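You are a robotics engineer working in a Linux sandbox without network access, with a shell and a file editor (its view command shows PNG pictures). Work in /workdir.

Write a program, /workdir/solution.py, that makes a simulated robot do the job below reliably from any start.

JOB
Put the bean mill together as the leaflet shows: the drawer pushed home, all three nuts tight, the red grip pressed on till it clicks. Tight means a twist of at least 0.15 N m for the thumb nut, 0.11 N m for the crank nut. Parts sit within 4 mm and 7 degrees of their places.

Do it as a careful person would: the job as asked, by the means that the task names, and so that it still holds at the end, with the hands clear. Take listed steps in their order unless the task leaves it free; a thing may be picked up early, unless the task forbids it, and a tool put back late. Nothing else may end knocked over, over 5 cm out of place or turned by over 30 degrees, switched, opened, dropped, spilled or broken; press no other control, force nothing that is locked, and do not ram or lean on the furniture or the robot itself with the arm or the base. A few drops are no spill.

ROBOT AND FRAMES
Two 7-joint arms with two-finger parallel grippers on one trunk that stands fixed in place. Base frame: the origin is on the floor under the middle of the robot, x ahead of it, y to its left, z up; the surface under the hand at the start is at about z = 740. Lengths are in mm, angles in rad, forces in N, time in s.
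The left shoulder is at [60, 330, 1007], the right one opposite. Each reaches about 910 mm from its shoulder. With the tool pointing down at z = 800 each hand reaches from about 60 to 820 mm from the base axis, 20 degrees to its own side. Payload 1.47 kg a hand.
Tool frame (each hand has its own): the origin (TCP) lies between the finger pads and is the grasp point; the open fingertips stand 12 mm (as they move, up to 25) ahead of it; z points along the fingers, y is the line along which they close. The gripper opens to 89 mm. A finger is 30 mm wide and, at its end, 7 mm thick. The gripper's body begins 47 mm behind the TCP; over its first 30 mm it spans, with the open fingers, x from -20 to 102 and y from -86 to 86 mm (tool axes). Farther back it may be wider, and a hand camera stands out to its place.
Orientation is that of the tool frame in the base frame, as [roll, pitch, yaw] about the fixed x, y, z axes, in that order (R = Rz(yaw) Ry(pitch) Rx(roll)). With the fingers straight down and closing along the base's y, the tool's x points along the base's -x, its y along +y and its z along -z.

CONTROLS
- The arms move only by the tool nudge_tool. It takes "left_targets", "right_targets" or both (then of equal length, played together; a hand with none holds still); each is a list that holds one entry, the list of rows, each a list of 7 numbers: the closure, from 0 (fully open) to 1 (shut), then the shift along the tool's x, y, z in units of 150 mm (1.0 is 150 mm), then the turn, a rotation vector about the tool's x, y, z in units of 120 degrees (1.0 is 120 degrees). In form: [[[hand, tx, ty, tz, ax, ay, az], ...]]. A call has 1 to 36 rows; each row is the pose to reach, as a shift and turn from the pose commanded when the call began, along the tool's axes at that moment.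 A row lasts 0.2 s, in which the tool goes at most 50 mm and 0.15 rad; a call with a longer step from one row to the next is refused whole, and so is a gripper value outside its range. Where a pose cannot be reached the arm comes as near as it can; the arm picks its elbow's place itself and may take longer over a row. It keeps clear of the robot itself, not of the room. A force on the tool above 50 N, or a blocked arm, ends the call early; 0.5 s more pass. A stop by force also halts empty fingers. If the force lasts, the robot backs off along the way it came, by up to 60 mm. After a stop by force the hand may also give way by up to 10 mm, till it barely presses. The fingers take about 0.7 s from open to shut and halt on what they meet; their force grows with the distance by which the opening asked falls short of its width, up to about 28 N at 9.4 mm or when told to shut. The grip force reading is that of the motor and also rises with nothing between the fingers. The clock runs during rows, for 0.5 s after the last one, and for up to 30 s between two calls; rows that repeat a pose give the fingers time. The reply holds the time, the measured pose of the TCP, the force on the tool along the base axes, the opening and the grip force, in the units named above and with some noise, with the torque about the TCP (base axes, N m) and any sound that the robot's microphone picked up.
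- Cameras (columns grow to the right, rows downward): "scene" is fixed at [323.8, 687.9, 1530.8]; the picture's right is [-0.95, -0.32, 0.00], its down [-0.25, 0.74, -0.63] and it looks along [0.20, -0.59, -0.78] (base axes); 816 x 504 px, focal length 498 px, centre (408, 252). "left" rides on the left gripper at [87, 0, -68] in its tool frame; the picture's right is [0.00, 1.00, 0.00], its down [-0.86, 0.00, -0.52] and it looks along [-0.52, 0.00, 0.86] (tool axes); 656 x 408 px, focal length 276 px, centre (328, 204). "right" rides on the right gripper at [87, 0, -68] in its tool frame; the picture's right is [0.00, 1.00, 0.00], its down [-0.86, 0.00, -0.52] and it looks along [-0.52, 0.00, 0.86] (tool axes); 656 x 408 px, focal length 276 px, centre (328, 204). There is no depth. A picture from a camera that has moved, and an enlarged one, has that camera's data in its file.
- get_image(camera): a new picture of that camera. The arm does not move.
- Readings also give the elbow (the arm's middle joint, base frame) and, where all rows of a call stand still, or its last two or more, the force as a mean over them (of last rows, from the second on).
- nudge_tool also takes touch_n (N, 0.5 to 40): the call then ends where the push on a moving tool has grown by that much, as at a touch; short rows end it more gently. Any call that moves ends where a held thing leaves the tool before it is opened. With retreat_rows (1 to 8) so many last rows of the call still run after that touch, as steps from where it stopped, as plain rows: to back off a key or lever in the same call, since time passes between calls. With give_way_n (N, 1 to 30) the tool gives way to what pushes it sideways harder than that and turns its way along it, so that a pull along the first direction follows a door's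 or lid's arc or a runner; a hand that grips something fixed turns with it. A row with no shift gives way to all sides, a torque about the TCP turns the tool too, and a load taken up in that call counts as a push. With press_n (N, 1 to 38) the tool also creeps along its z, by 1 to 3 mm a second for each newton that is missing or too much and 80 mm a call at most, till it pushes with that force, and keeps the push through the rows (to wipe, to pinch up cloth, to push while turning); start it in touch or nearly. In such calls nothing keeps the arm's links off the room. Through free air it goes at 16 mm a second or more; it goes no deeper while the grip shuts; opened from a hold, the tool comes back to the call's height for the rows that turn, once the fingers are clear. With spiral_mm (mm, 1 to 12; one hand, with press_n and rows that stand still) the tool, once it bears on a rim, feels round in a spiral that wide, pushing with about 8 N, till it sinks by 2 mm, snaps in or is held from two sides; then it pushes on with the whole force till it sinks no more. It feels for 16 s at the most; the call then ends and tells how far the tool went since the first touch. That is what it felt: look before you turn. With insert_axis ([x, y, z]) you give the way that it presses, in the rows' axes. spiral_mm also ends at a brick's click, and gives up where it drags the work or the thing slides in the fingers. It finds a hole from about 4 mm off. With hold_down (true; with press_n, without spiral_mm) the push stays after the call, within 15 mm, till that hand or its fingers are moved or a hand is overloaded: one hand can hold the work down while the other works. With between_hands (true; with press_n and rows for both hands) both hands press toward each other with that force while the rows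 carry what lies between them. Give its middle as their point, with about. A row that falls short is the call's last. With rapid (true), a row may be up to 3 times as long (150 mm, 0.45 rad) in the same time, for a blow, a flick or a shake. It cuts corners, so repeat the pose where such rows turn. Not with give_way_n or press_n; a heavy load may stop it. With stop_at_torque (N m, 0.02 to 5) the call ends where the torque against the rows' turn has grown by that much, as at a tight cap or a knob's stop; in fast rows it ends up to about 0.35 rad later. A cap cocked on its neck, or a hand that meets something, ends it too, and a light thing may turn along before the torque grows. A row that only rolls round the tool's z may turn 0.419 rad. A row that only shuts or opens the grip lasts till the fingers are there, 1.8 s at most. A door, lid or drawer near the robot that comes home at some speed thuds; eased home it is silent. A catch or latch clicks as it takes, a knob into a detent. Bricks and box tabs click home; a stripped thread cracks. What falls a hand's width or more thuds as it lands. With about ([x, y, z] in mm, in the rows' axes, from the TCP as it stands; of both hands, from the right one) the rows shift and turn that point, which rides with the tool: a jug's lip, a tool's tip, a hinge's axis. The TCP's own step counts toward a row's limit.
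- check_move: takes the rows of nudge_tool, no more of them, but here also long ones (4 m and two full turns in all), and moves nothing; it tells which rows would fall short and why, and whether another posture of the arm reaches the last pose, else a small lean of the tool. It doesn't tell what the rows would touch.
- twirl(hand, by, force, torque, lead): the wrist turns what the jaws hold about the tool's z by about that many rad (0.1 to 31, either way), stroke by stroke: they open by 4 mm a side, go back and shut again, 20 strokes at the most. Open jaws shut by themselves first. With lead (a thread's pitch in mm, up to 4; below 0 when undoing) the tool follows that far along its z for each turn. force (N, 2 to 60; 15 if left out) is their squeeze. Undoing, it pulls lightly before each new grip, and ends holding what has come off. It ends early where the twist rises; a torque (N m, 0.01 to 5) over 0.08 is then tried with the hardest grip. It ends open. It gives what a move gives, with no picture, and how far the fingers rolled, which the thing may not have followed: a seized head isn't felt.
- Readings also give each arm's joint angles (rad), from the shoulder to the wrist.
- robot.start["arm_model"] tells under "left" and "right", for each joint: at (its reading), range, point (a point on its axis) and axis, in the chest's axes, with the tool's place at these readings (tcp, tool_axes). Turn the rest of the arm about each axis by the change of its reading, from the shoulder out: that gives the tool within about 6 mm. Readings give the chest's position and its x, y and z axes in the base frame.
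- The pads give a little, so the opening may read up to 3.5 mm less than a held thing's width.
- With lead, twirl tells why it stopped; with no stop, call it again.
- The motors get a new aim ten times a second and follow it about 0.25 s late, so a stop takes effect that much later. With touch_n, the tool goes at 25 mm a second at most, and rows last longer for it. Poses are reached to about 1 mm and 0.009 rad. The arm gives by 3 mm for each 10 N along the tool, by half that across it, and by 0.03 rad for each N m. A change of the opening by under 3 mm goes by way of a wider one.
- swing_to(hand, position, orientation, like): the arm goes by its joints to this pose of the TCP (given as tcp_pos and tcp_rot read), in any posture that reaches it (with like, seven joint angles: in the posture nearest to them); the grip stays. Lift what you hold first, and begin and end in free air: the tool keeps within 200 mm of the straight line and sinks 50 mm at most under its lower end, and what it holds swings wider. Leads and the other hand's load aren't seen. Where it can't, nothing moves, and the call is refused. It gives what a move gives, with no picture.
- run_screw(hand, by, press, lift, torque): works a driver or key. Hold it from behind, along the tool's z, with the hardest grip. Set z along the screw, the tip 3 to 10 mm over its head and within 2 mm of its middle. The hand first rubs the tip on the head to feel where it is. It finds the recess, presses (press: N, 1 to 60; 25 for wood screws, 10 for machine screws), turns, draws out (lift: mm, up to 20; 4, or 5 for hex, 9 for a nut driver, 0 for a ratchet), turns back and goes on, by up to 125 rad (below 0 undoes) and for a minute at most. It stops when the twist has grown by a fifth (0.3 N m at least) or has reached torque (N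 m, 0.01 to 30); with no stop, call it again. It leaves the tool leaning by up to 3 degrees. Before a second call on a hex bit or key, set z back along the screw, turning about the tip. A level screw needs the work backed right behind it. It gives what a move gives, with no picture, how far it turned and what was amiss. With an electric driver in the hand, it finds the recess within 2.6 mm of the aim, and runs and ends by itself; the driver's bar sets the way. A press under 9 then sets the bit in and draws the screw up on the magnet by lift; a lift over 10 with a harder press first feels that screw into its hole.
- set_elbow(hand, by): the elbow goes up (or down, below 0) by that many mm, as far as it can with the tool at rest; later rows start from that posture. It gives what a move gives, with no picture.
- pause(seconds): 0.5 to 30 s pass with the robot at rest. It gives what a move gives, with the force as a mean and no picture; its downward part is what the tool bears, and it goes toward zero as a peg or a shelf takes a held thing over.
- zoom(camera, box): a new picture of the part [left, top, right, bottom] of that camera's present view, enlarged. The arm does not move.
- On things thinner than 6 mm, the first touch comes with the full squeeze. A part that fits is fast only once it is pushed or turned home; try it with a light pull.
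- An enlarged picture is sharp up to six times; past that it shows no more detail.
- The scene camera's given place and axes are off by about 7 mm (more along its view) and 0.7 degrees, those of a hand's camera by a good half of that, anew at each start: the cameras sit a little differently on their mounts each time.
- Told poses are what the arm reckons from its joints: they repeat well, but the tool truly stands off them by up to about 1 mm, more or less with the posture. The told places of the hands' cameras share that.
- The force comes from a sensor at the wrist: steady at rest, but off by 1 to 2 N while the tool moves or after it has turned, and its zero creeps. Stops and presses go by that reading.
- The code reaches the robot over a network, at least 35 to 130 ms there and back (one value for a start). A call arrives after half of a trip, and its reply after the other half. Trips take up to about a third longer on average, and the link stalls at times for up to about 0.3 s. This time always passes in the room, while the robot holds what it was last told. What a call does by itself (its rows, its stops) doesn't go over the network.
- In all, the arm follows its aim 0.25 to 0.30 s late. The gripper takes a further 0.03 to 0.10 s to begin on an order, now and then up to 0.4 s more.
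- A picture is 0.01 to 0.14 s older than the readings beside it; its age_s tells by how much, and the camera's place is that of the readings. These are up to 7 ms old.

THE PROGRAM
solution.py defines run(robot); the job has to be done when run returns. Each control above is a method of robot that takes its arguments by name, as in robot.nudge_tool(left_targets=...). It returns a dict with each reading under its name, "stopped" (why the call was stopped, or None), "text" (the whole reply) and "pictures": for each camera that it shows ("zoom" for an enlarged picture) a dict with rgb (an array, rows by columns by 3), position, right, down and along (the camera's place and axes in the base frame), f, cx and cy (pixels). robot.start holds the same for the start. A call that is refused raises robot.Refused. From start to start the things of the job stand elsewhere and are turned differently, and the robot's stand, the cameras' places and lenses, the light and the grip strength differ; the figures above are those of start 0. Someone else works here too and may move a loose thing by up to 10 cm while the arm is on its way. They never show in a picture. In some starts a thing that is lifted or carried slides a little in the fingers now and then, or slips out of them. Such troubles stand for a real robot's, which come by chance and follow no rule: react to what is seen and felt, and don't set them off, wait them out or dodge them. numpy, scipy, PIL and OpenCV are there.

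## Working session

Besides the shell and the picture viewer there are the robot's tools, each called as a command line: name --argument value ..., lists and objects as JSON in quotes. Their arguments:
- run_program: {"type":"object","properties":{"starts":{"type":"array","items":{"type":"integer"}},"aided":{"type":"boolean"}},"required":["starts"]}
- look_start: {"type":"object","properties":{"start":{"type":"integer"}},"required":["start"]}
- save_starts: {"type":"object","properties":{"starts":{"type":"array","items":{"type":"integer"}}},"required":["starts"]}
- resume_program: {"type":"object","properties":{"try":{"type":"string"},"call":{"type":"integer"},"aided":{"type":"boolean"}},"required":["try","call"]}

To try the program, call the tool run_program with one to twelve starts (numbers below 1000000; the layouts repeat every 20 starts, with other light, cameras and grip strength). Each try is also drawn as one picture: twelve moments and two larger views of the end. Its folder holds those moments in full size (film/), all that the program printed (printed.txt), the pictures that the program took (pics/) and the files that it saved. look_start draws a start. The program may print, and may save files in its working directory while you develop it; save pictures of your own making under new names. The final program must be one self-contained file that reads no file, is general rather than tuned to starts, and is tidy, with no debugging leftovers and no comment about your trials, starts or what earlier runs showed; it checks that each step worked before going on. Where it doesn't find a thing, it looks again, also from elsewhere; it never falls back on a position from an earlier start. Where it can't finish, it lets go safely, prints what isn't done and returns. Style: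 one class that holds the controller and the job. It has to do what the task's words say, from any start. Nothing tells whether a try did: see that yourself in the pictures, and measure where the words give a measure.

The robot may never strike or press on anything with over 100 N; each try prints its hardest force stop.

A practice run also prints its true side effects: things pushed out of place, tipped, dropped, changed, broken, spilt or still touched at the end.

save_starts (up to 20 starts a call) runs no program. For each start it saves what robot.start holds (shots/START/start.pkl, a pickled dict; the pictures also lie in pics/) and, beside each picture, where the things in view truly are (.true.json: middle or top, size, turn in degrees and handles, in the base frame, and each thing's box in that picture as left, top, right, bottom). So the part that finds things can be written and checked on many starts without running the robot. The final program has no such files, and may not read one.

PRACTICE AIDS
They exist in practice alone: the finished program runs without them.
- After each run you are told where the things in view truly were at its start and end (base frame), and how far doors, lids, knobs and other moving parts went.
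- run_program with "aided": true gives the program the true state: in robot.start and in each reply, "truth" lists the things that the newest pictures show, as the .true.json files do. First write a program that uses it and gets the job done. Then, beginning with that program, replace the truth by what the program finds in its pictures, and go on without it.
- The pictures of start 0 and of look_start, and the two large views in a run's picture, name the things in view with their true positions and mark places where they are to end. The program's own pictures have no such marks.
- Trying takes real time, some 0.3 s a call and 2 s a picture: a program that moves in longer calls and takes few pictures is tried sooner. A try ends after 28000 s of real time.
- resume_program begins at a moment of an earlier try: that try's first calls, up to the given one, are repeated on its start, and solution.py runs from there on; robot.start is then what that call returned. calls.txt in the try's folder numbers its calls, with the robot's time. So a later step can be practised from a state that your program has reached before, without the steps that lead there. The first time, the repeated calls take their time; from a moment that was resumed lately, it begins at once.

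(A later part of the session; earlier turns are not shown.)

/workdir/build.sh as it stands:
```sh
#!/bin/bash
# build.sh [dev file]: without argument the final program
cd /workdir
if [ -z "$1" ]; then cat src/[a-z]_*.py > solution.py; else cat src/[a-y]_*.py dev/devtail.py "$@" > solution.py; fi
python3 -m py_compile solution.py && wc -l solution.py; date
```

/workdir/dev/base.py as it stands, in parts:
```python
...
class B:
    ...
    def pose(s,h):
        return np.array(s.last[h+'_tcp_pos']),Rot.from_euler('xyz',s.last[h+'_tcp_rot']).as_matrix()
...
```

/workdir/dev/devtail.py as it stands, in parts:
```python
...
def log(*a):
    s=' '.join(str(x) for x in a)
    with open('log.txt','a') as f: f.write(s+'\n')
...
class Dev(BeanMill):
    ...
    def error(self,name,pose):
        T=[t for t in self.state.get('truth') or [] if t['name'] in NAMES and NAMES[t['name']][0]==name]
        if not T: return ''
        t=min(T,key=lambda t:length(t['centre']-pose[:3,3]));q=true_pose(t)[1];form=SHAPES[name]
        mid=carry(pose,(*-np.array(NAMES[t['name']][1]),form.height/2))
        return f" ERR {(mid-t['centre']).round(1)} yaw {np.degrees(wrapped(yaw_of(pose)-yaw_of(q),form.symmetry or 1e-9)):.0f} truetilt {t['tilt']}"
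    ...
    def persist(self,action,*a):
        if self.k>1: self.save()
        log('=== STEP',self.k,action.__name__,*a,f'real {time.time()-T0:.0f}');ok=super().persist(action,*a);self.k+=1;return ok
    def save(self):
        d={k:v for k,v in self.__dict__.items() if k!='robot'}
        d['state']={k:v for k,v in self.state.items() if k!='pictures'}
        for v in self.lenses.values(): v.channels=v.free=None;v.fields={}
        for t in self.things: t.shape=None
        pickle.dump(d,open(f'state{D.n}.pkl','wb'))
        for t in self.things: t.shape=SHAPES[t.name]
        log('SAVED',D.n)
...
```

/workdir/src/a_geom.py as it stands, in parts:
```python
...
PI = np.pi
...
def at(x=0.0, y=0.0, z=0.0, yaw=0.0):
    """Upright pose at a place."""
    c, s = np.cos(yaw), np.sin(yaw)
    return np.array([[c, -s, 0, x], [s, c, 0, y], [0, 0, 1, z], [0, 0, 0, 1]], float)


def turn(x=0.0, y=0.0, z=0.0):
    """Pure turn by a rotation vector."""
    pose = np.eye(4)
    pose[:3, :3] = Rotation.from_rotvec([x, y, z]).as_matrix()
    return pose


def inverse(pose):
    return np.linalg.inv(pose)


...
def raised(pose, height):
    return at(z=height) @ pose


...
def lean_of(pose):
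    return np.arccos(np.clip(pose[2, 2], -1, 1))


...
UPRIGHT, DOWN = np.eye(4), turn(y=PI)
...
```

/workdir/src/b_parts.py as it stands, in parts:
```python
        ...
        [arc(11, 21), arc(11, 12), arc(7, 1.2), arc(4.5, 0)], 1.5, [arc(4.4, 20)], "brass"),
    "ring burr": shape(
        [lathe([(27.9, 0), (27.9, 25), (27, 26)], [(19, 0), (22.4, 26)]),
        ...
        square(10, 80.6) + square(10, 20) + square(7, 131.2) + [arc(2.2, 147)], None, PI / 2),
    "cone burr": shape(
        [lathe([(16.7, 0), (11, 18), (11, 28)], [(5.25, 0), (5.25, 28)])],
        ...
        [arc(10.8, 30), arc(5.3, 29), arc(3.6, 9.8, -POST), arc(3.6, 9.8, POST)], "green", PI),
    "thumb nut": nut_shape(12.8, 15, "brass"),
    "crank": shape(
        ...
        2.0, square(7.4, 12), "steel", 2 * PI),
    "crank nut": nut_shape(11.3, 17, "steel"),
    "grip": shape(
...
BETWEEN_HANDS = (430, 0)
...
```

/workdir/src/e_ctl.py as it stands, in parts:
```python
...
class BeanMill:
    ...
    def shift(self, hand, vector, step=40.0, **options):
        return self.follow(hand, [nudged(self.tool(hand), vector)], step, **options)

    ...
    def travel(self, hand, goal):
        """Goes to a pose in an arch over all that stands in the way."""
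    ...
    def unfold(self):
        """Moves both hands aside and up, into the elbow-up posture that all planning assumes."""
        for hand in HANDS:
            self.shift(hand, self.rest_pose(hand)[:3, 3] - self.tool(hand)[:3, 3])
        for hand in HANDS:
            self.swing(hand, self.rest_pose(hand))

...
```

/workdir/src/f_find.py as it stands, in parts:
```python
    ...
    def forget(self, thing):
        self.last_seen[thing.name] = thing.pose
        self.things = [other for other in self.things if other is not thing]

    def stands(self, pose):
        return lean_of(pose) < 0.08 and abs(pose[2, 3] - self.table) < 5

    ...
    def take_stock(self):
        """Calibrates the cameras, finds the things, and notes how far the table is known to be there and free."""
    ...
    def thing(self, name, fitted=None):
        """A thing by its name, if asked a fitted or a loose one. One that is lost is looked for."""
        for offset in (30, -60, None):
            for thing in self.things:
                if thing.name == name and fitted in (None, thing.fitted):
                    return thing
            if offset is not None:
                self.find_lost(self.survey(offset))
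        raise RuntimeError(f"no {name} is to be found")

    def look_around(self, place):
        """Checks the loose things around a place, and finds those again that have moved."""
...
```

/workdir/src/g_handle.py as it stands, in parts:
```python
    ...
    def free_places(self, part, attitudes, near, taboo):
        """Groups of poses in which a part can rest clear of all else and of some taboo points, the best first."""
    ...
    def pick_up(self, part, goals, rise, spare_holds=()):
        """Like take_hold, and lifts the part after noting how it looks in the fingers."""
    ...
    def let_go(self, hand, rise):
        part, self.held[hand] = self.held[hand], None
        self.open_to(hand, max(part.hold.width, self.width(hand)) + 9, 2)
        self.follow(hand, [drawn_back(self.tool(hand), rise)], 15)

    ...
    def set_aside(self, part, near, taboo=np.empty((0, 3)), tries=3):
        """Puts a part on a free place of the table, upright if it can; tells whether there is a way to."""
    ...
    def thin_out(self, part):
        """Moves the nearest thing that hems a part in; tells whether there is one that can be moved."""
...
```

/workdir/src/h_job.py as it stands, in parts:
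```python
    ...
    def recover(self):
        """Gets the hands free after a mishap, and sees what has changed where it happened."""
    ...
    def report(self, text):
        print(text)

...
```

View /tmp/a.png

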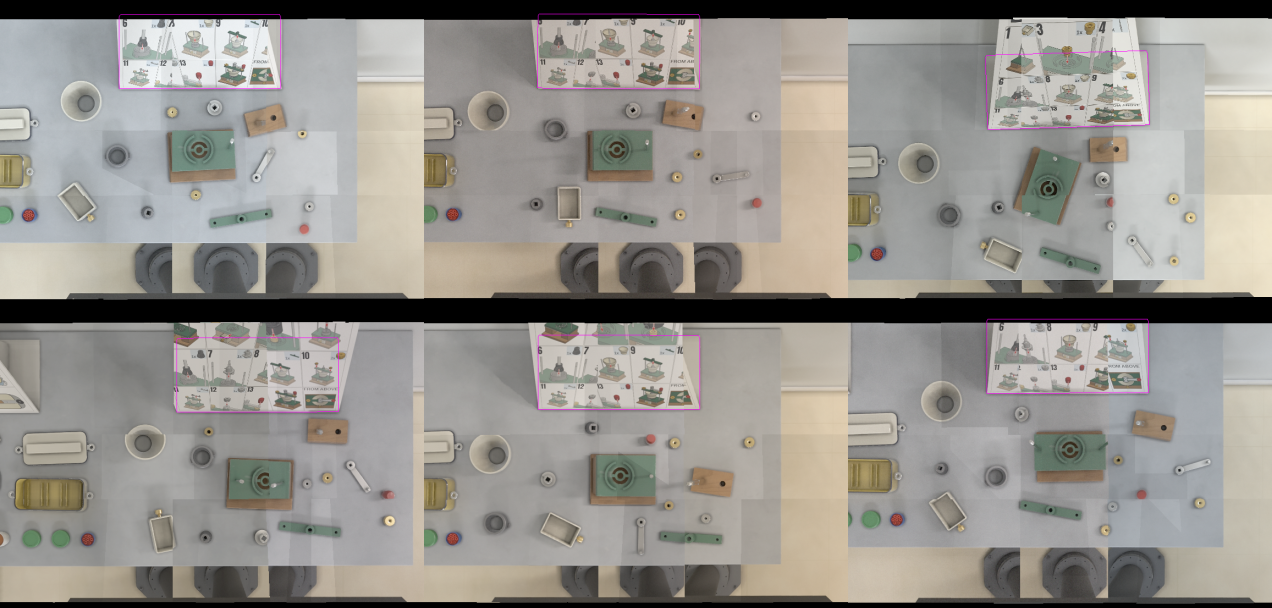

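```bash
cd /workdir && cat > dev/drop.py <<'E'
def main(m):
    m.unfold();m.k=1;m.take_stock();m.k=2
    key=int(abs(m.thing('stand').pose[0,3])*100);rng=np.random.default_rng(key)
    names=['thumb nut']+list(rng.permutation(['bush','cone burr','auger','crank nut','grip','ring burr','crank']))[:3]
    for name in map(str,names):
        m.save();log('=== DROP',name,f'real {time.time()-T0:.0f}')
        try:
            part=m.thing(name,False);home=part.pose
            places=m.free_places(part,[UPRIGHT],(.7*home[0,3]+.3*m.thing('stand').pose[0,3],home[1,3]),np.empty((0,3)))[0]
            goals=[raised(p,45)@at(yaw=a)@turn(y=1.45)@at(yaw=b) for p in places[:2] for a in np.arange(8)*PI/4 for b in np.arange(8)*PI/4]
            plan=m.pick_up(part,goals,60)
            if not plan: log('no plan');continue
            h=plan.hand;m.travel(h,plan.goal@inverse(part.grasp));m.shift(h,(0,0,-40),3,touch_n=4);m.shift(h,(0,0,rng.uniform(1,25)));m.let_go(h,60);m.forget(part)
            m.look_around(part.pose[:2,3])
        except RuntimeError as e: log('!! setup',e);m.recover()
        def right():
            for _ in range(6):
                part=m.thing(name,False)
                if m.stands(part.pose): print(name,'stands',m.error(name,part.pose));return
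                print(name,'lean',round(np.degrees(lean_of(part.pose))),m.error(name,part.pose))
                if not (m.set_aside(part,BETWEEN_HANDS) or m.thin_out(part)): break
            print(name,'NOT RAISED')
        for k in range(3):
            try:
                if k: m.recover()
                right();break
            except RuntimeError as e:
                m.report(str(e))
                if 'to be found' in str(e): return
E
./build.sh dev/drop.py
```

```text
2059 solution.py
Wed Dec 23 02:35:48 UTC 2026
```

run_program --starts '[72,73,75,77,79,84]' --aided true

```text
start 72: the program ran to its end; ended at 1293 s after 407 calls; force stops 0; side effects: none; picture: runs/019_start72/film.png
truly, at the start (base frame, mm): mill stand middle [449.0, 53.0, 823.0], turned -83.0 degrees; meal drawer middle [392.0, 282.0, 756.0], turned -167.0 degrees; bearing bush middle [313.0, -30.0, 750.0], turned 151.0 degrees; mill spindle middle [536.0, -122.0, 817.0], turned -86.0 degrees; cone burr middle [537.0, 291.0, 754.0], turned 146.0 degrees; ring burr middle [582.0, 59.0, 753.0], turned -89.0 degrees; feed auger middle [370.0, 382.0, 756.0], turned -46.0 degrees; bean hopper middle [637.0, 389.0, 769.0], turned 103.0 degrees; bearing bridge middle [350.0, -265.0, 755.0], turned -59.0 degrees; mill crank middle [391.0, -116.0, 752.0], turned 6.0 degrees; thumb nut middle [543.0, -256.0, 747.0], turned 10.0 degrees; thumb nut middle [462.0, -261.0, 747.0], turned -62.0 degrees; crank nut middle [637.0, -214.0, 748.0], turned 46.0 degrees; crank grip middle [261.0, -77.0, 757.0], turned 96.0 degrees; spindle block middle [537.0, -146.0, 752.0], turned -86.0 degrees; mill leaflet middle [727.0, 50.0, 873.0], turned -90.0 degrees
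truly, at the end (base frame, mm): mill stand middle [482.0, 40.0, 823.0], turned -77.0 degrees; meal drawer middle [391.0, 278.0, 756.0], turned -167.0 degrees; bearing bush middle [324.0, -59.0, 750.0], turned -115.0 degrees; mill spindle middle [553.0, -157.0, 817.0], turned -87.0 degrees; cone burr middle [537.0, 291.0, 754.0], turned 146.0 degrees; ring burr middle [582.0, 59.0, 753.0], turned -89.0 degrees; feed auger middle [452.0, 398.0, 758.0], turned 92.0 degrees; bean hopper middle [637.0, 389.0, 769.0], turned 103.0 degrees; bearing bridge middle [350.0, -265.0, 755.0], turned -59.0 degrees; mill crank middle [391.0, -116.0, 752.0], turned 6.0 degrees; thumb nut middle [543.0, -256.0, 747.0], turned 10.0 degrees; thumb nut middle [329.0, 39.0, 747.0], turned 106.0 degrees; crank nut middle [637.0, -214.0, 748.0], turned 46.0 degrees; crank grip middle [469.0, -79.0, 757.0], turned 161.0 degrees; mill leaflet middle [727.0, 50.0, 873.0], turned -90.0 degrees; spindle block middle [554.0, -181.0, 752.0], turned -87.0 degrees
thumb nut lean 79  ERR [-28.5 151.3  -5.4] yaw 0 truetilt 0
thumb nut lean 79  ERR [-28.5 151.3  -5.4] yaw 0 truetilt 0
t200 k2 the thumb nut is not where it was
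thumb nut lean 179  ERR [-1.6 -0.3  0.7] yaw 0 truetilt 180
thumb nut lean 91  ERR [ 1.3 -0.4 -0.2] yaw -0 truetilt 90
thumb nut lean 10  ERR [-0.1 -1.   1.9] yaw -0 truetilt 0
thumb nut lean 5  ERR [ 0.4 -1.1  1.3] yaw 0 truetilt 0
thumb nut stands  ERR [ 0.4 -0.6  0.5] yaw -0 truetilt 0
auger lean 93  ERR [ 78.9 160.9 -35.4] yaw 169 truetilt 55
auger NOT RAISED
grip lean 90  ERR [-1.6 -0.3  0.6] yaw 0 truetilt 90
grip stands  ERR [-2.5 -0.5  0. ] yaw -0 truetilt 0
bush lean 82  ERR [ 69.3 116.3  -6.7] yaw 0 truetilt 70
bush lean 82  ERR [ 69.3 116.3  -6.7] yaw 0 truetilt 70
t972 k2 the bush is not where it was
bush lean 86  ERR [ 78.6 119.2 -13.7] yaw -0 truetilt 70
bush lean 86  ERR [ 78.6 119.2 -13.7] yaw -0 truetilt 70
bush lean 86  ERR [ 78.6 119.2 -13.7] yaw -0 truetilt 70
bush lean 86  ERR [ 78.6 119.2 -13.7] yaw -0 truetilt 70
bush lean 86  ERR [ 78.6 119.2 -13.7] yaw -0 truetilt 70
bush lean 86  ERR [ 78.6 119.2 -13.7] yaw -0 truetilt 70
bush NOT RAISED

start 73: the program ran to its end; ended at 968 s after 312 calls; force stops 0; side effects: none; picture: runs/019_start73/film.png
truly, at the start (base frame, mm): mill stand middle [523.0, -5.0, 823.0], turned -88.0 degrees; meal drawer middle [366.0, 70.0, 756.0], turned 132.0 degrees; bearing bush middle [644.0, -124.0, 750.0], turned 34.0 degrees; mill spindle middle [569.0, -155.0, 817.0], turned -84.0 degrees; cone burr middle [344.0, -226.0, 754.0], turned -139.0 degrees; ring burr middle [496.0, 202.0, 753.0], turned -133.0 degrees; feed auger middle [408.0, 215.0, 756.0], turned -168.0 degrees; bean hopper middle [639.0, 247.0, 769.0], turned -73.0 degrees; bearing bridge middle [475.0, -373.0, 755.0], turned 22.0 degrees; mill crank middle [324.0, -76.0, 752.0], turned 101.0 degrees; thumb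 nut middle [451.0, -191.0, 747.0], turned -2.0 degrees; thumb nut middle [705.0, -303.0, 747.0], turned 57.0 degrees; crank nut middle [417.0, -47.0, 748.0], turned -63.0 degrees; crank grip middle [632.0, -50.0, 757.0], turned -123.0 degrees; chilli dish middle [353.0, 390.0, 750.0], turned 90.0 degrees; spindle block middle [572.0, -179.0, 752.0], turned -84.0 degrees
truly, at the end (base frame, mm): mill stand middle [552.0, 11.0, 823.0], turned -87.0 degrees; meal drawer middle [366.0, 70.0, 756.0], turned 132.0 degrees; bearing bush middle [430.0, 1.0, 750.0], turned -136.0 degrees; mill spindle middle [569.0, -155.0, 817.0], turned -84.0 degrees; cone burr middle [344.0, -226.0, 754.0], turned -139.0 degrees; ring burr middle [496.0, 202.0, 753.0], turned -133.0 degrees; feed auger middle [427.0, 199.0, 756.0], turned 19.0 degrees; bean hopper middle [639.0, 247.0, 769.0], turned -73.0 degrees; bearing bridge middle [475.0, -373.0, 755.0], turned 22.0 degrees; mill crank middle [377.0, -27.0, 752.0], turned -173.0 degrees; thumb nut middle [451.0, -191.0, 747.0], turned -2.0 degrees; thumb nut middle [633.0, -291.0, 747.0], turned -109.0 degrees; crank nut middle [418.0, -47.0, 748.0], turned -62.0 degrees; crank grip middle [635.0, -50.0, 757.0], turned -122.0 degrees; spindle block middle [572.0, -179.0, 752.0], turned -84.0 degrees; mill leaflet middle [777.0, -50.0, 873.0], turned -90.0 degrees
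thumb nut stands  ERR [ 0.1 -0.1  0.5] yaw -0 truetilt 0
crank lean 175  ERR [ -0.5   0.3 -15.7] yaw 0 truetilt 0
crank lean 95  ERR [ 90.6  57.8 -24.3] yaw -96 truetilt 0
crank lean 95  ERR [ 90.6  57.8 -24.3] yaw -96 truetilt 0
crank lean 95  ERR [ 90.6  57.8 -24.3] yaw -96 truetilt 0
crank lean 95  ERR [ 90.6  57.8 -24.3] yaw -96 truetilt 0
crank lean 95  ERR [ 90.6  57.8 -24.3] yaw -96 truetilt 0
crank NOT RAISED
auger stands  ERR [ 0.4 -3.2  0. ] yaw 1 truetilt 0
bush lean 77  ERR [-4.9 -0.8  5.2] yaw -0 truetilt 90
bush lean 70  ERR [ 0.7 -0.1 -0.1] yaw -0 truetilt 70
bush stands  ERR [-0.3 -3.   0.5] yaw -0 truetilt 0

start 75: the program ran to its end; ended at 752 s after 272 calls; force stops 0; side effects: none; picture: runs/019_start75/film.png
truly, at the start (base frame, mm): mill stand middle [521.0, 151.0, 823.0], turned -88.0 degrees; meal drawer middle [397.0, 345.0, 756.0], turned 167.0 degrees; bearing bush middle [648.0, 53.0, 750.0], turned 97.0 degrees; mill spindle middle [517.0, -10.0, 817.0], turned -117.0 degrees; cone burr middle [594.0, 338.0, 754.0], turned 47.0 degrees; ring burr middle [488.0, 321.0, 753.0], turned -180.0 degrees; feed auger middle [637.0, 136.0, 756.0], turned 138.0 degrees; bean hopper middle [627.0, 500.0, 769.0], turned 10.0 degrees; bearing bridge middle [387.0, 195.0, 755.0], turned -62.0 degrees; mill crank middle [532.0, -209.0, 752.0], turned -15.0 degrees; thumb nut middle [331.0, -22.0, 747.0], turned -32.0 degrees; thumb nut middle [643.0, -145.0, 747.0], turned 61.0 degrees; crank nut middle [383.0, 6.0, 748.0], turned -84.0 degrees; crank grip middle [484.0, -134.0, 757.0], turned 119.0 degrees; spindle block middle [506.0, -31.0, 752.0], turned -117.0 degrees; mill leaflet middle [780.0, 118.0, 873.0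], turned -90.0 degrees
truly, at the end (base frame, mm): mill stand middle [521.0, 151.0, 823.0], turned -88.0 degrees; meal drawer middle [397.0, 345.0, 756.0], turned 167.0 degrees; bearing bush middle [648.0, 53.0, 750.0], turned 97.0 degrees; mill spindle middle [515.0, -8.0, 817.0], turned -127.0 degrees; cone burr middle [594.0, 338.0, 754.0], turned 47.0 degrees; ring burr middle [372.0, 79.0, 753.0], turned -131.0 degrees; feed auger middle [633.0, 217.0, 756.0], turned 146.0 degrees; bean hopper middle [627.0, 500.0, 769.0], turned 10.0 degrees; bearing bridge middle [387.0, 195.0, 755.0], turned -62.0 degrees; mill crank middle [532.0, -209.0, 752.0], turned -15.0 degrees; thumb nut middle [429.0, -1.0, 753.0], turned -89.0 degrees; thumb nut middle [643.0, -145.0, 747.0], turned 61.0 degrees; crank nut middle [386.0, -99.0, 748.0], turned -34.0 degrees; crank grip middle [484.0, -134.0, 757.0], turned 119.0 degrees; chilli dish middle [353.0, 590.0, 750.0], turned 90.0 degrees; sauce pot lid middle [353.0, 664.0, 745.0], turned 90.0 degrees
thumb nut lean 180  ERR [-0.8 -0.8  0.6] yaw -0 truetilt 180
thumb nut lean 93  ERR [ 0.  -0.5  0. ] yaw 0 truetilt 90
t314 k2 the right hand did not get where it was sent
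thumb nut lean 93  ERR [-2.7  0.   0. ] yaw -0 truetilt 90
t348 k2 the right hand did not get where it was sent
thumb nut lean 93  ERR [-2.9  0.2  0. ] yaw 0 truetilt 90
t382 k2 the right hand did not get where it was sent
auger stands  ERR [-2.1 -0.6  0. ] yaw -0 truetilt 0
ring burr lean 90  ERR [-2.2  0.   0.4] yaw 0 truetilt 90
ring burr stands  ERR [-2.6 -0.9  0. ] yaw -1 truetilt 0
crank nut lean 180  ERR [ 0.1 -0.7  0.6] yaw -0 truetilt 180
crank nut stands  ERR [ 0.5 -0.2  0.5] yaw 0 truetilt 0

start 77: the program ran to its end; ended at 586 s after 224 calls; force stops 0; side effects: none; picture: runs/019_start77/film.png
truly, at the start (base frame, mm): mill stand middle [564.0, 8.0, 823.0], turned -15.0 degrees; meal drawer middle [426.0, 218.0, 756.0], turned 167.0 degrees; bearing bush middle [579.0, -291.0, 750.0], turned -71.0 degrees; mill spindle middle [642.0, -211.0, 817.0], turned -80.0 degrees; cone burr middle [508.0, 148.0, 754.0], turned -151.0 degrees; ring burr middle [562.0, 232.0, 753.0], turned 30.0 degrees; feed auger middle [545.0, 339.0, 756.0], turned 9.0 degrees; bean hopper middle [734.0, 326.0, 769.0], turned 87.0 degrees; bearing bridge middle [389.0, -4.0, 755.0], turned -75.0 degrees; mill crank middle [536.0, -228.0, 752.0], turned -15.0 degrees; thumb nut middle [523.0, -148.0, 747.0], turned 101.0 degrees; thumb nut middle [508.0, -342.0, 747.0], turned -16.0 degrees; crank nut middle [583.0, -134.0, 748.0], turned -93.0 degrees; crank grip middle [397.0, -185.0, 757.0], turned -49.0 degrees; spindle block middle [646.0, -235.0, 752.0], turned -80.0 degrees
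truly, at the end (base frame, mm): mill stand middle [564.0, 8.0, 823.0], turned -15.0 degrees; meal drawer middle [426.0, 218.0, 756.0], turned 167.0 degrees; bearing bush middle [471.0, -99.0, 750.0], turned -46.0 degrees; mill spindle middle [642.0, -211.0, 817.0], turned -80.0 degrees; cone burr middle [508.0, 148.0, 754.0], turned -151.0 degrees; ring burr middle [562.0, 232.0, 753.0], turned 30.0 degrees; feed auger middle [590.0, 338.0, 756.0], turned 73.0 degrees; bean hopper middle [734.0, 326.0, 769.0], turned 87.0 degrees; bearing bridge middle [389.0, -4.0, 755.0], turned -75.0 degrees; mill crank middle [536.0, -228.0, 752.0], turned -15.0 degrees; thumb nut middle [523.0, -148.0, 747.0], turned 101.0 degrees; thumb nut middle [430.0, 100.0, 747.0], turned 44.0 degrees; crank nut middle [583.0, -134.0, 748.0], turned -93.0 degrees; crank grip middle [397.0, -185.0, 757.0], turned -49.0 degrees; chilli dish middle [403.0, 440.0, 750.0], turned 90.0 degrees; sauce pot lid middle [403.0, 514.0, 745.0], turned 90.0 degrees
thumb nut lean 89  ERR [-0.7  1.1 -0.2] yaw 0 truetilt 90
thumb nut stands  ERR [-0.4  0.9  0.5] yaw 0 truetilt 0
auger stands  ERR [-0.7  0.5  0. ] yaw 1 truetilt 0
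bush lean 180  ERR [-0.3  1.1  0.6] yaw 0 truetilt 180
bush lean 71  ERR [-0.7  1.2 -0.1] yaw -0 truetilt 71
bush stands  ERR [-0.5  1.5  0.5] yaw 0 truetilt 0

start 79: the program ran to its end; ended at 1600 s after 463 calls; force stops 0; side effects: none; picture: runs/019_start79/film.png
truly, at the start (base frame, mm): mill stand middle [554.0, 101.0, 823.0], turned -85.0 degrees; meal drawer middle [428.0, 92.0, 756.0], turned -176.0 degrees; bearing bush middle [703.0, 129.0, 750.0], turned -46.0 degrees; mill spindle middle [591.0, -43.0, 817.0], turned -73.0 degrees; cone burr middle [542.0, 237.0, 754.0], turned 158.0 degrees; ring burr middle [442.0, 303.0, 753.0], turned 81.0 degrees; feed auger middle [683.0, 280.0, 756.0], turned -124.0 degrees; bean hopper middle [859.0, 356.0, 769.0], turned -132.0 degrees; bearing bridge middle [466.0, -119.0, 755.0], turned 84.0 degrees; mill crank middle [683.0, -70.0, 752.0], turned -90.0 degrees; thumb nut middle [569.0, -236.0, 747.0], turned 35.0 degrees; thumb nut middle [631.0, -276.0, 747.0], turned 30.0 degrees; crank nut middle [526.0, -172.0, 748.0], turned 179.0 degrees; crank grip middle [750.0, -281.0, 757.0], turned 148.0 degrees; spindle block middle [598.0, -66.0, 752.0], turned -73.0 degrees; chilli dish middle [453.0, 490.0, 750.0], turned 90.0 degrees
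truly, at the end (base frame, mm): mill stand middle [570.0, 128.0, 823.0], turned -85.0 degrees; meal drawer middle [428.0, 92.0, 756.0], turned -176.0 degrees; bearing bush middle [703.0, 129.0, 750.0], turned -46.0 degrees; mill spindle middle [633.0, -48.0, 817.0], turned -74.0 degrees; cone burr middle [542.0, 237.0, 754.0], turned 158.0 degrees; ring burr middle [450.0, 290.0, 768.0], turned -34.0 degrees; feed auger middle [683.0, 280.0, 756.0], turned -124.0 degrees; bean hopper middle [859.0, 356.0, 769.0], turned -132.0 degrees; bearing bridge middle [480.0, -214.0, 755.0], turned 83.0 degrees; mill crank middle [191.0, 11.0, 58.0], turned -32.0 degrees; thumb nut middle [569.0, -236.0, 747.0], turned 35.0 degrees; thumb nut middle [430.0, -48.0, 747.0], turned 59.0 degrees; crank nut middle [429.0, -38.0, 766.0], turned 178.0 degrees; crank grip middle [750.0, -281.0, 757.0], turned 148.0 degrees; spindle block middle [640.0, -71.0, 752.0], turned -74.0 degrees; chilli dish middle [453.0, 490.0, 750.0], turned 90.0 degrees
thumb nut lean 179  ERR [2.3 0.1 0.7] yaw -0 truetilt 180
thumb nut stands  ERR [ 1.2 -1.3  0.5] yaw -0 truetilt 0
crank lean 178  ERR [  1.  -1. -15.] yaw -0 truetilt 0
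crank lean 170  ERR [-0.1 -0.  -0.9] yaw -0 truetilt 171
t485 k2 the bridge is not where it was
crank lean 170  ERR [-0.2 -0.1 -0.9] yaw 0 truetilt 171
crank lean 178  ERR [  1.7  -1.  -14.8] yaw -0 truetilt 0
crank lean 91  ERR [389.6 -76.1 693.9] yaw 139 truetilt 0
crank lean 91  ERR [389.6 -76.1 693.9] yaw 139 truetilt 0
crank lean 91  ERR [389.6 -76.1 693.9] yaw 139 truetilt 0
crank lean 91  ERR [389.6 -76.1 693.9] yaw 139 truetilt 0
crank NOT RAISED
crank nut lean 179  ERR [ 1.9 -0.2  0.7] yaw 0 truetilt 180
crank nut lean 90  ERR [138.   62.8 -14.8] yaw 0 truetilt 94
crank nut lean 90  ERR [138.   62.8 -14.8] yaw 0 truetilt 94
crank nut lean 90  ERR [138.   62.8 -14.8] yaw 0 truetilt 94
crank nut lean 90  ERR [138.   62.8 -14.8] yaw 0 truetilt 94
t1140 k2 the crank nut is not where it was
crank nut lean 154  ERR [150.2 165.6  35.8] yaw 0 truetilt 94
t1249 k2 the thumb nut is not where it was
crank nut lean 178  ERR [151.3 165.6  34. ] yaw 0 truetilt 94
t1348 k2 the crank is not where it was
ring burr lean 97  ERR [  87.9 -125.4    1.2] yaw 28 truetilt 90
t1471 k2 the crank is not where it was
ring burr lean 97  ERR [  88.5 -124.     1.2] yaw 29 truetilt 90
t1536 k2 the crank is not where it was
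ring burr lean 97  ERR [  88.6 -123.7    1.2] yaw 29 truetilt 90
t1600 k2 the crank is not where it was

start 84: the program ran to its end; ended at 754 s after 279 calls; force stops 0; side effects: none; picture: runs/019_start84/film.png
truly, at the start (base frame, mm): mill stand middle [477.0, 104.0, 823.0], turned 161.0 degrees; meal drawer middle [305.0, 229.0, 756.0], turned 156.0 degrees; bearing bush middle [285.0, -227.0, 750.0], turned -135.0 degrees; mill spindle middle [569.0, -31.0, 817.0], turned -89.0 degrees; cone burr middle [421.0, 231.0, 754.0], turned -66.0 degrees; ring burr middle [401.0, 357.0, 753.0], turned -61.0 degrees; feed auger middle [493.0, -39.0, 756.0], turned 41.0 degrees; bean hopper middle [534.0, 421.0, 769.0], turned 71.0 degrees; bearing bridge middle [283.0, 44.0, 755.0], turned -107.0 degrees; mill crank middle [306.0, -141.0, 752.0], turned -143.0 degrees; thumb nut middle [442.0, -226.0, 747.0], turned -90.0 degrees; thumb nut middle [395.0, -269.0, 747.0], turned 33.0 degrees; crank nut middle [372.0, -62.0, 748.0], turned 37.0 degrees; crank grip middle [434.0, -60.0, 757.0], turned -157.0 degrees; spindle block middle [569.0, -55.0, 752.0], turned -89.0 degrees; mill leaflet middle [726.0, 50.0, 873.0], turned -88.0 degrees
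truly, at the end (base frame, mm): mill stand middle [477.0, 104.0, 823.0], turned 161.0 degrees; meal drawer middle [305.0, 229.0, 756.0], turned 156.0 degrees; bearing bush middle [285.0, -227.0, 750.0], turned -135.0 degrees; mill spindle middle [569.0, -31.0, 817.0], turned -89.0 degrees; cone burr middle [434.0, 236.0, 754.0], turned 93.0 degrees; ring burr middle [401.0, 357.0, 753.0], turned -61.0 degrees; feed auger middle [492.0, -22.0, 756.0], turned -114.0 degrees; bean hopper middle [534.0, 421.0, 769.0], turned 71.0 degrees; bearing bridge middle [283.0, 44.0, 755.0], turned -107.0 degrees; mill crank middle [306.0, -141.0, 752.0], turned -143.0 degrees; thumb nut middle [442.0, -226.0, 747.0], turned -90.0 degrees; thumb nut middle [369.0, 0.0, 747.0], turned 88.0 degrees; crank nut middle [389.0, -121.0, 748.0], turned 22.0 degrees; crank grip middle [434.0, -60.0, 757.0], turned -157.0 degrees; chilli dish middle [303.0, 540.0, 750.0], turned 90.0 degrees; spindle block middle [569.0, -55.0, 752.0], turned -89.0 degrees
thumb nut lean 179  ERR [-1.1  0.8  0.7] yaw 0 truetilt 180
thumb nut lean 178  ERR [ 0.  -0.4  0.9] yaw -0 truetilt 180
thumb nut lean 88  ERR [-0.6  1.1 -0.2] yaw -0 truetilt 90
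thumb nut stands  ERR [-1.2  1.8  0.5] yaw 0 truetilt 0
crank nut lean 179  ERR [-1.3  0.8  0.7] yaw -0 truetilt 180
crank nut stands  ERR [-0.3  0.3  0.5] yaw 0 truetilt 0
cone burr stands  ERR [-0.2 -0.6  0. ] yaw 0 truetilt 0
auger stands  ERR [-1.1  0.5  0. ] yaw -0 truetilt 0
```

```bash
cd /workdir; ls; ls src dev runs | head -150; wc -l src/*
```

```text
__pycache__
build.sh
dev
pics
resume.sh
runs
shots
solution.py
src
src_018
start0
dev:
ba.py
base.py
collect.py
devtail.py
drop.py
dry.py
dry2.py
ed.py
l4.py
layouts.pkl
lg.sh
lib.py
m1.py
m2.py
m3.py
m4.py
mont.py
none.py
rect.py
sf.py
t1.py
t10.py
t11.py
t12.py
t2.py
t20.py
t21.py
t22.py
t23.py
t24.py
t25.py
t26.py
t3.py
t4.py
t5.py
t6.py
t7.py
t8.py
t9.py
tune.py

runs:
002_start1
003_start1
004_start1
005_start1
006_start1
007_start1
008_start1
009_start1
009_start2
010_start12
011_start12
012_start12
013_start12
014_start12
015_start20
015_start22
015_start24
015_start25
015_start26
015_start27
015_start28
015_start29
015_start34
015_start36
015_start38
015_start39
016_start6
017_start40
017_start46
017_start52
017_start58
018_start60
018_start61
018_start62
018_start63
018_start64
018_start65
018_start66
018_start67
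018_start68
018_start69
018_start70
018_start71
019_start72
019_start73
019_start75
019_start77
019_start79
019_start84

src:
a_geom.py
b_parts.py
c_vision.py
d_arm.py
e_ctl.py
f_find.py
g_handle.py
h_job.py
z_run.py
   256 src/a_geom.py
   263 src/b_parts.py
   271 src/c_vision.py
    48 src/d_arm.py
   241 src/e_ctl.py
   181 src/f_find.py
   275 src/g_handle.py
   402 src/h_job.py
     4 src/z_run.py
  1941 total
```

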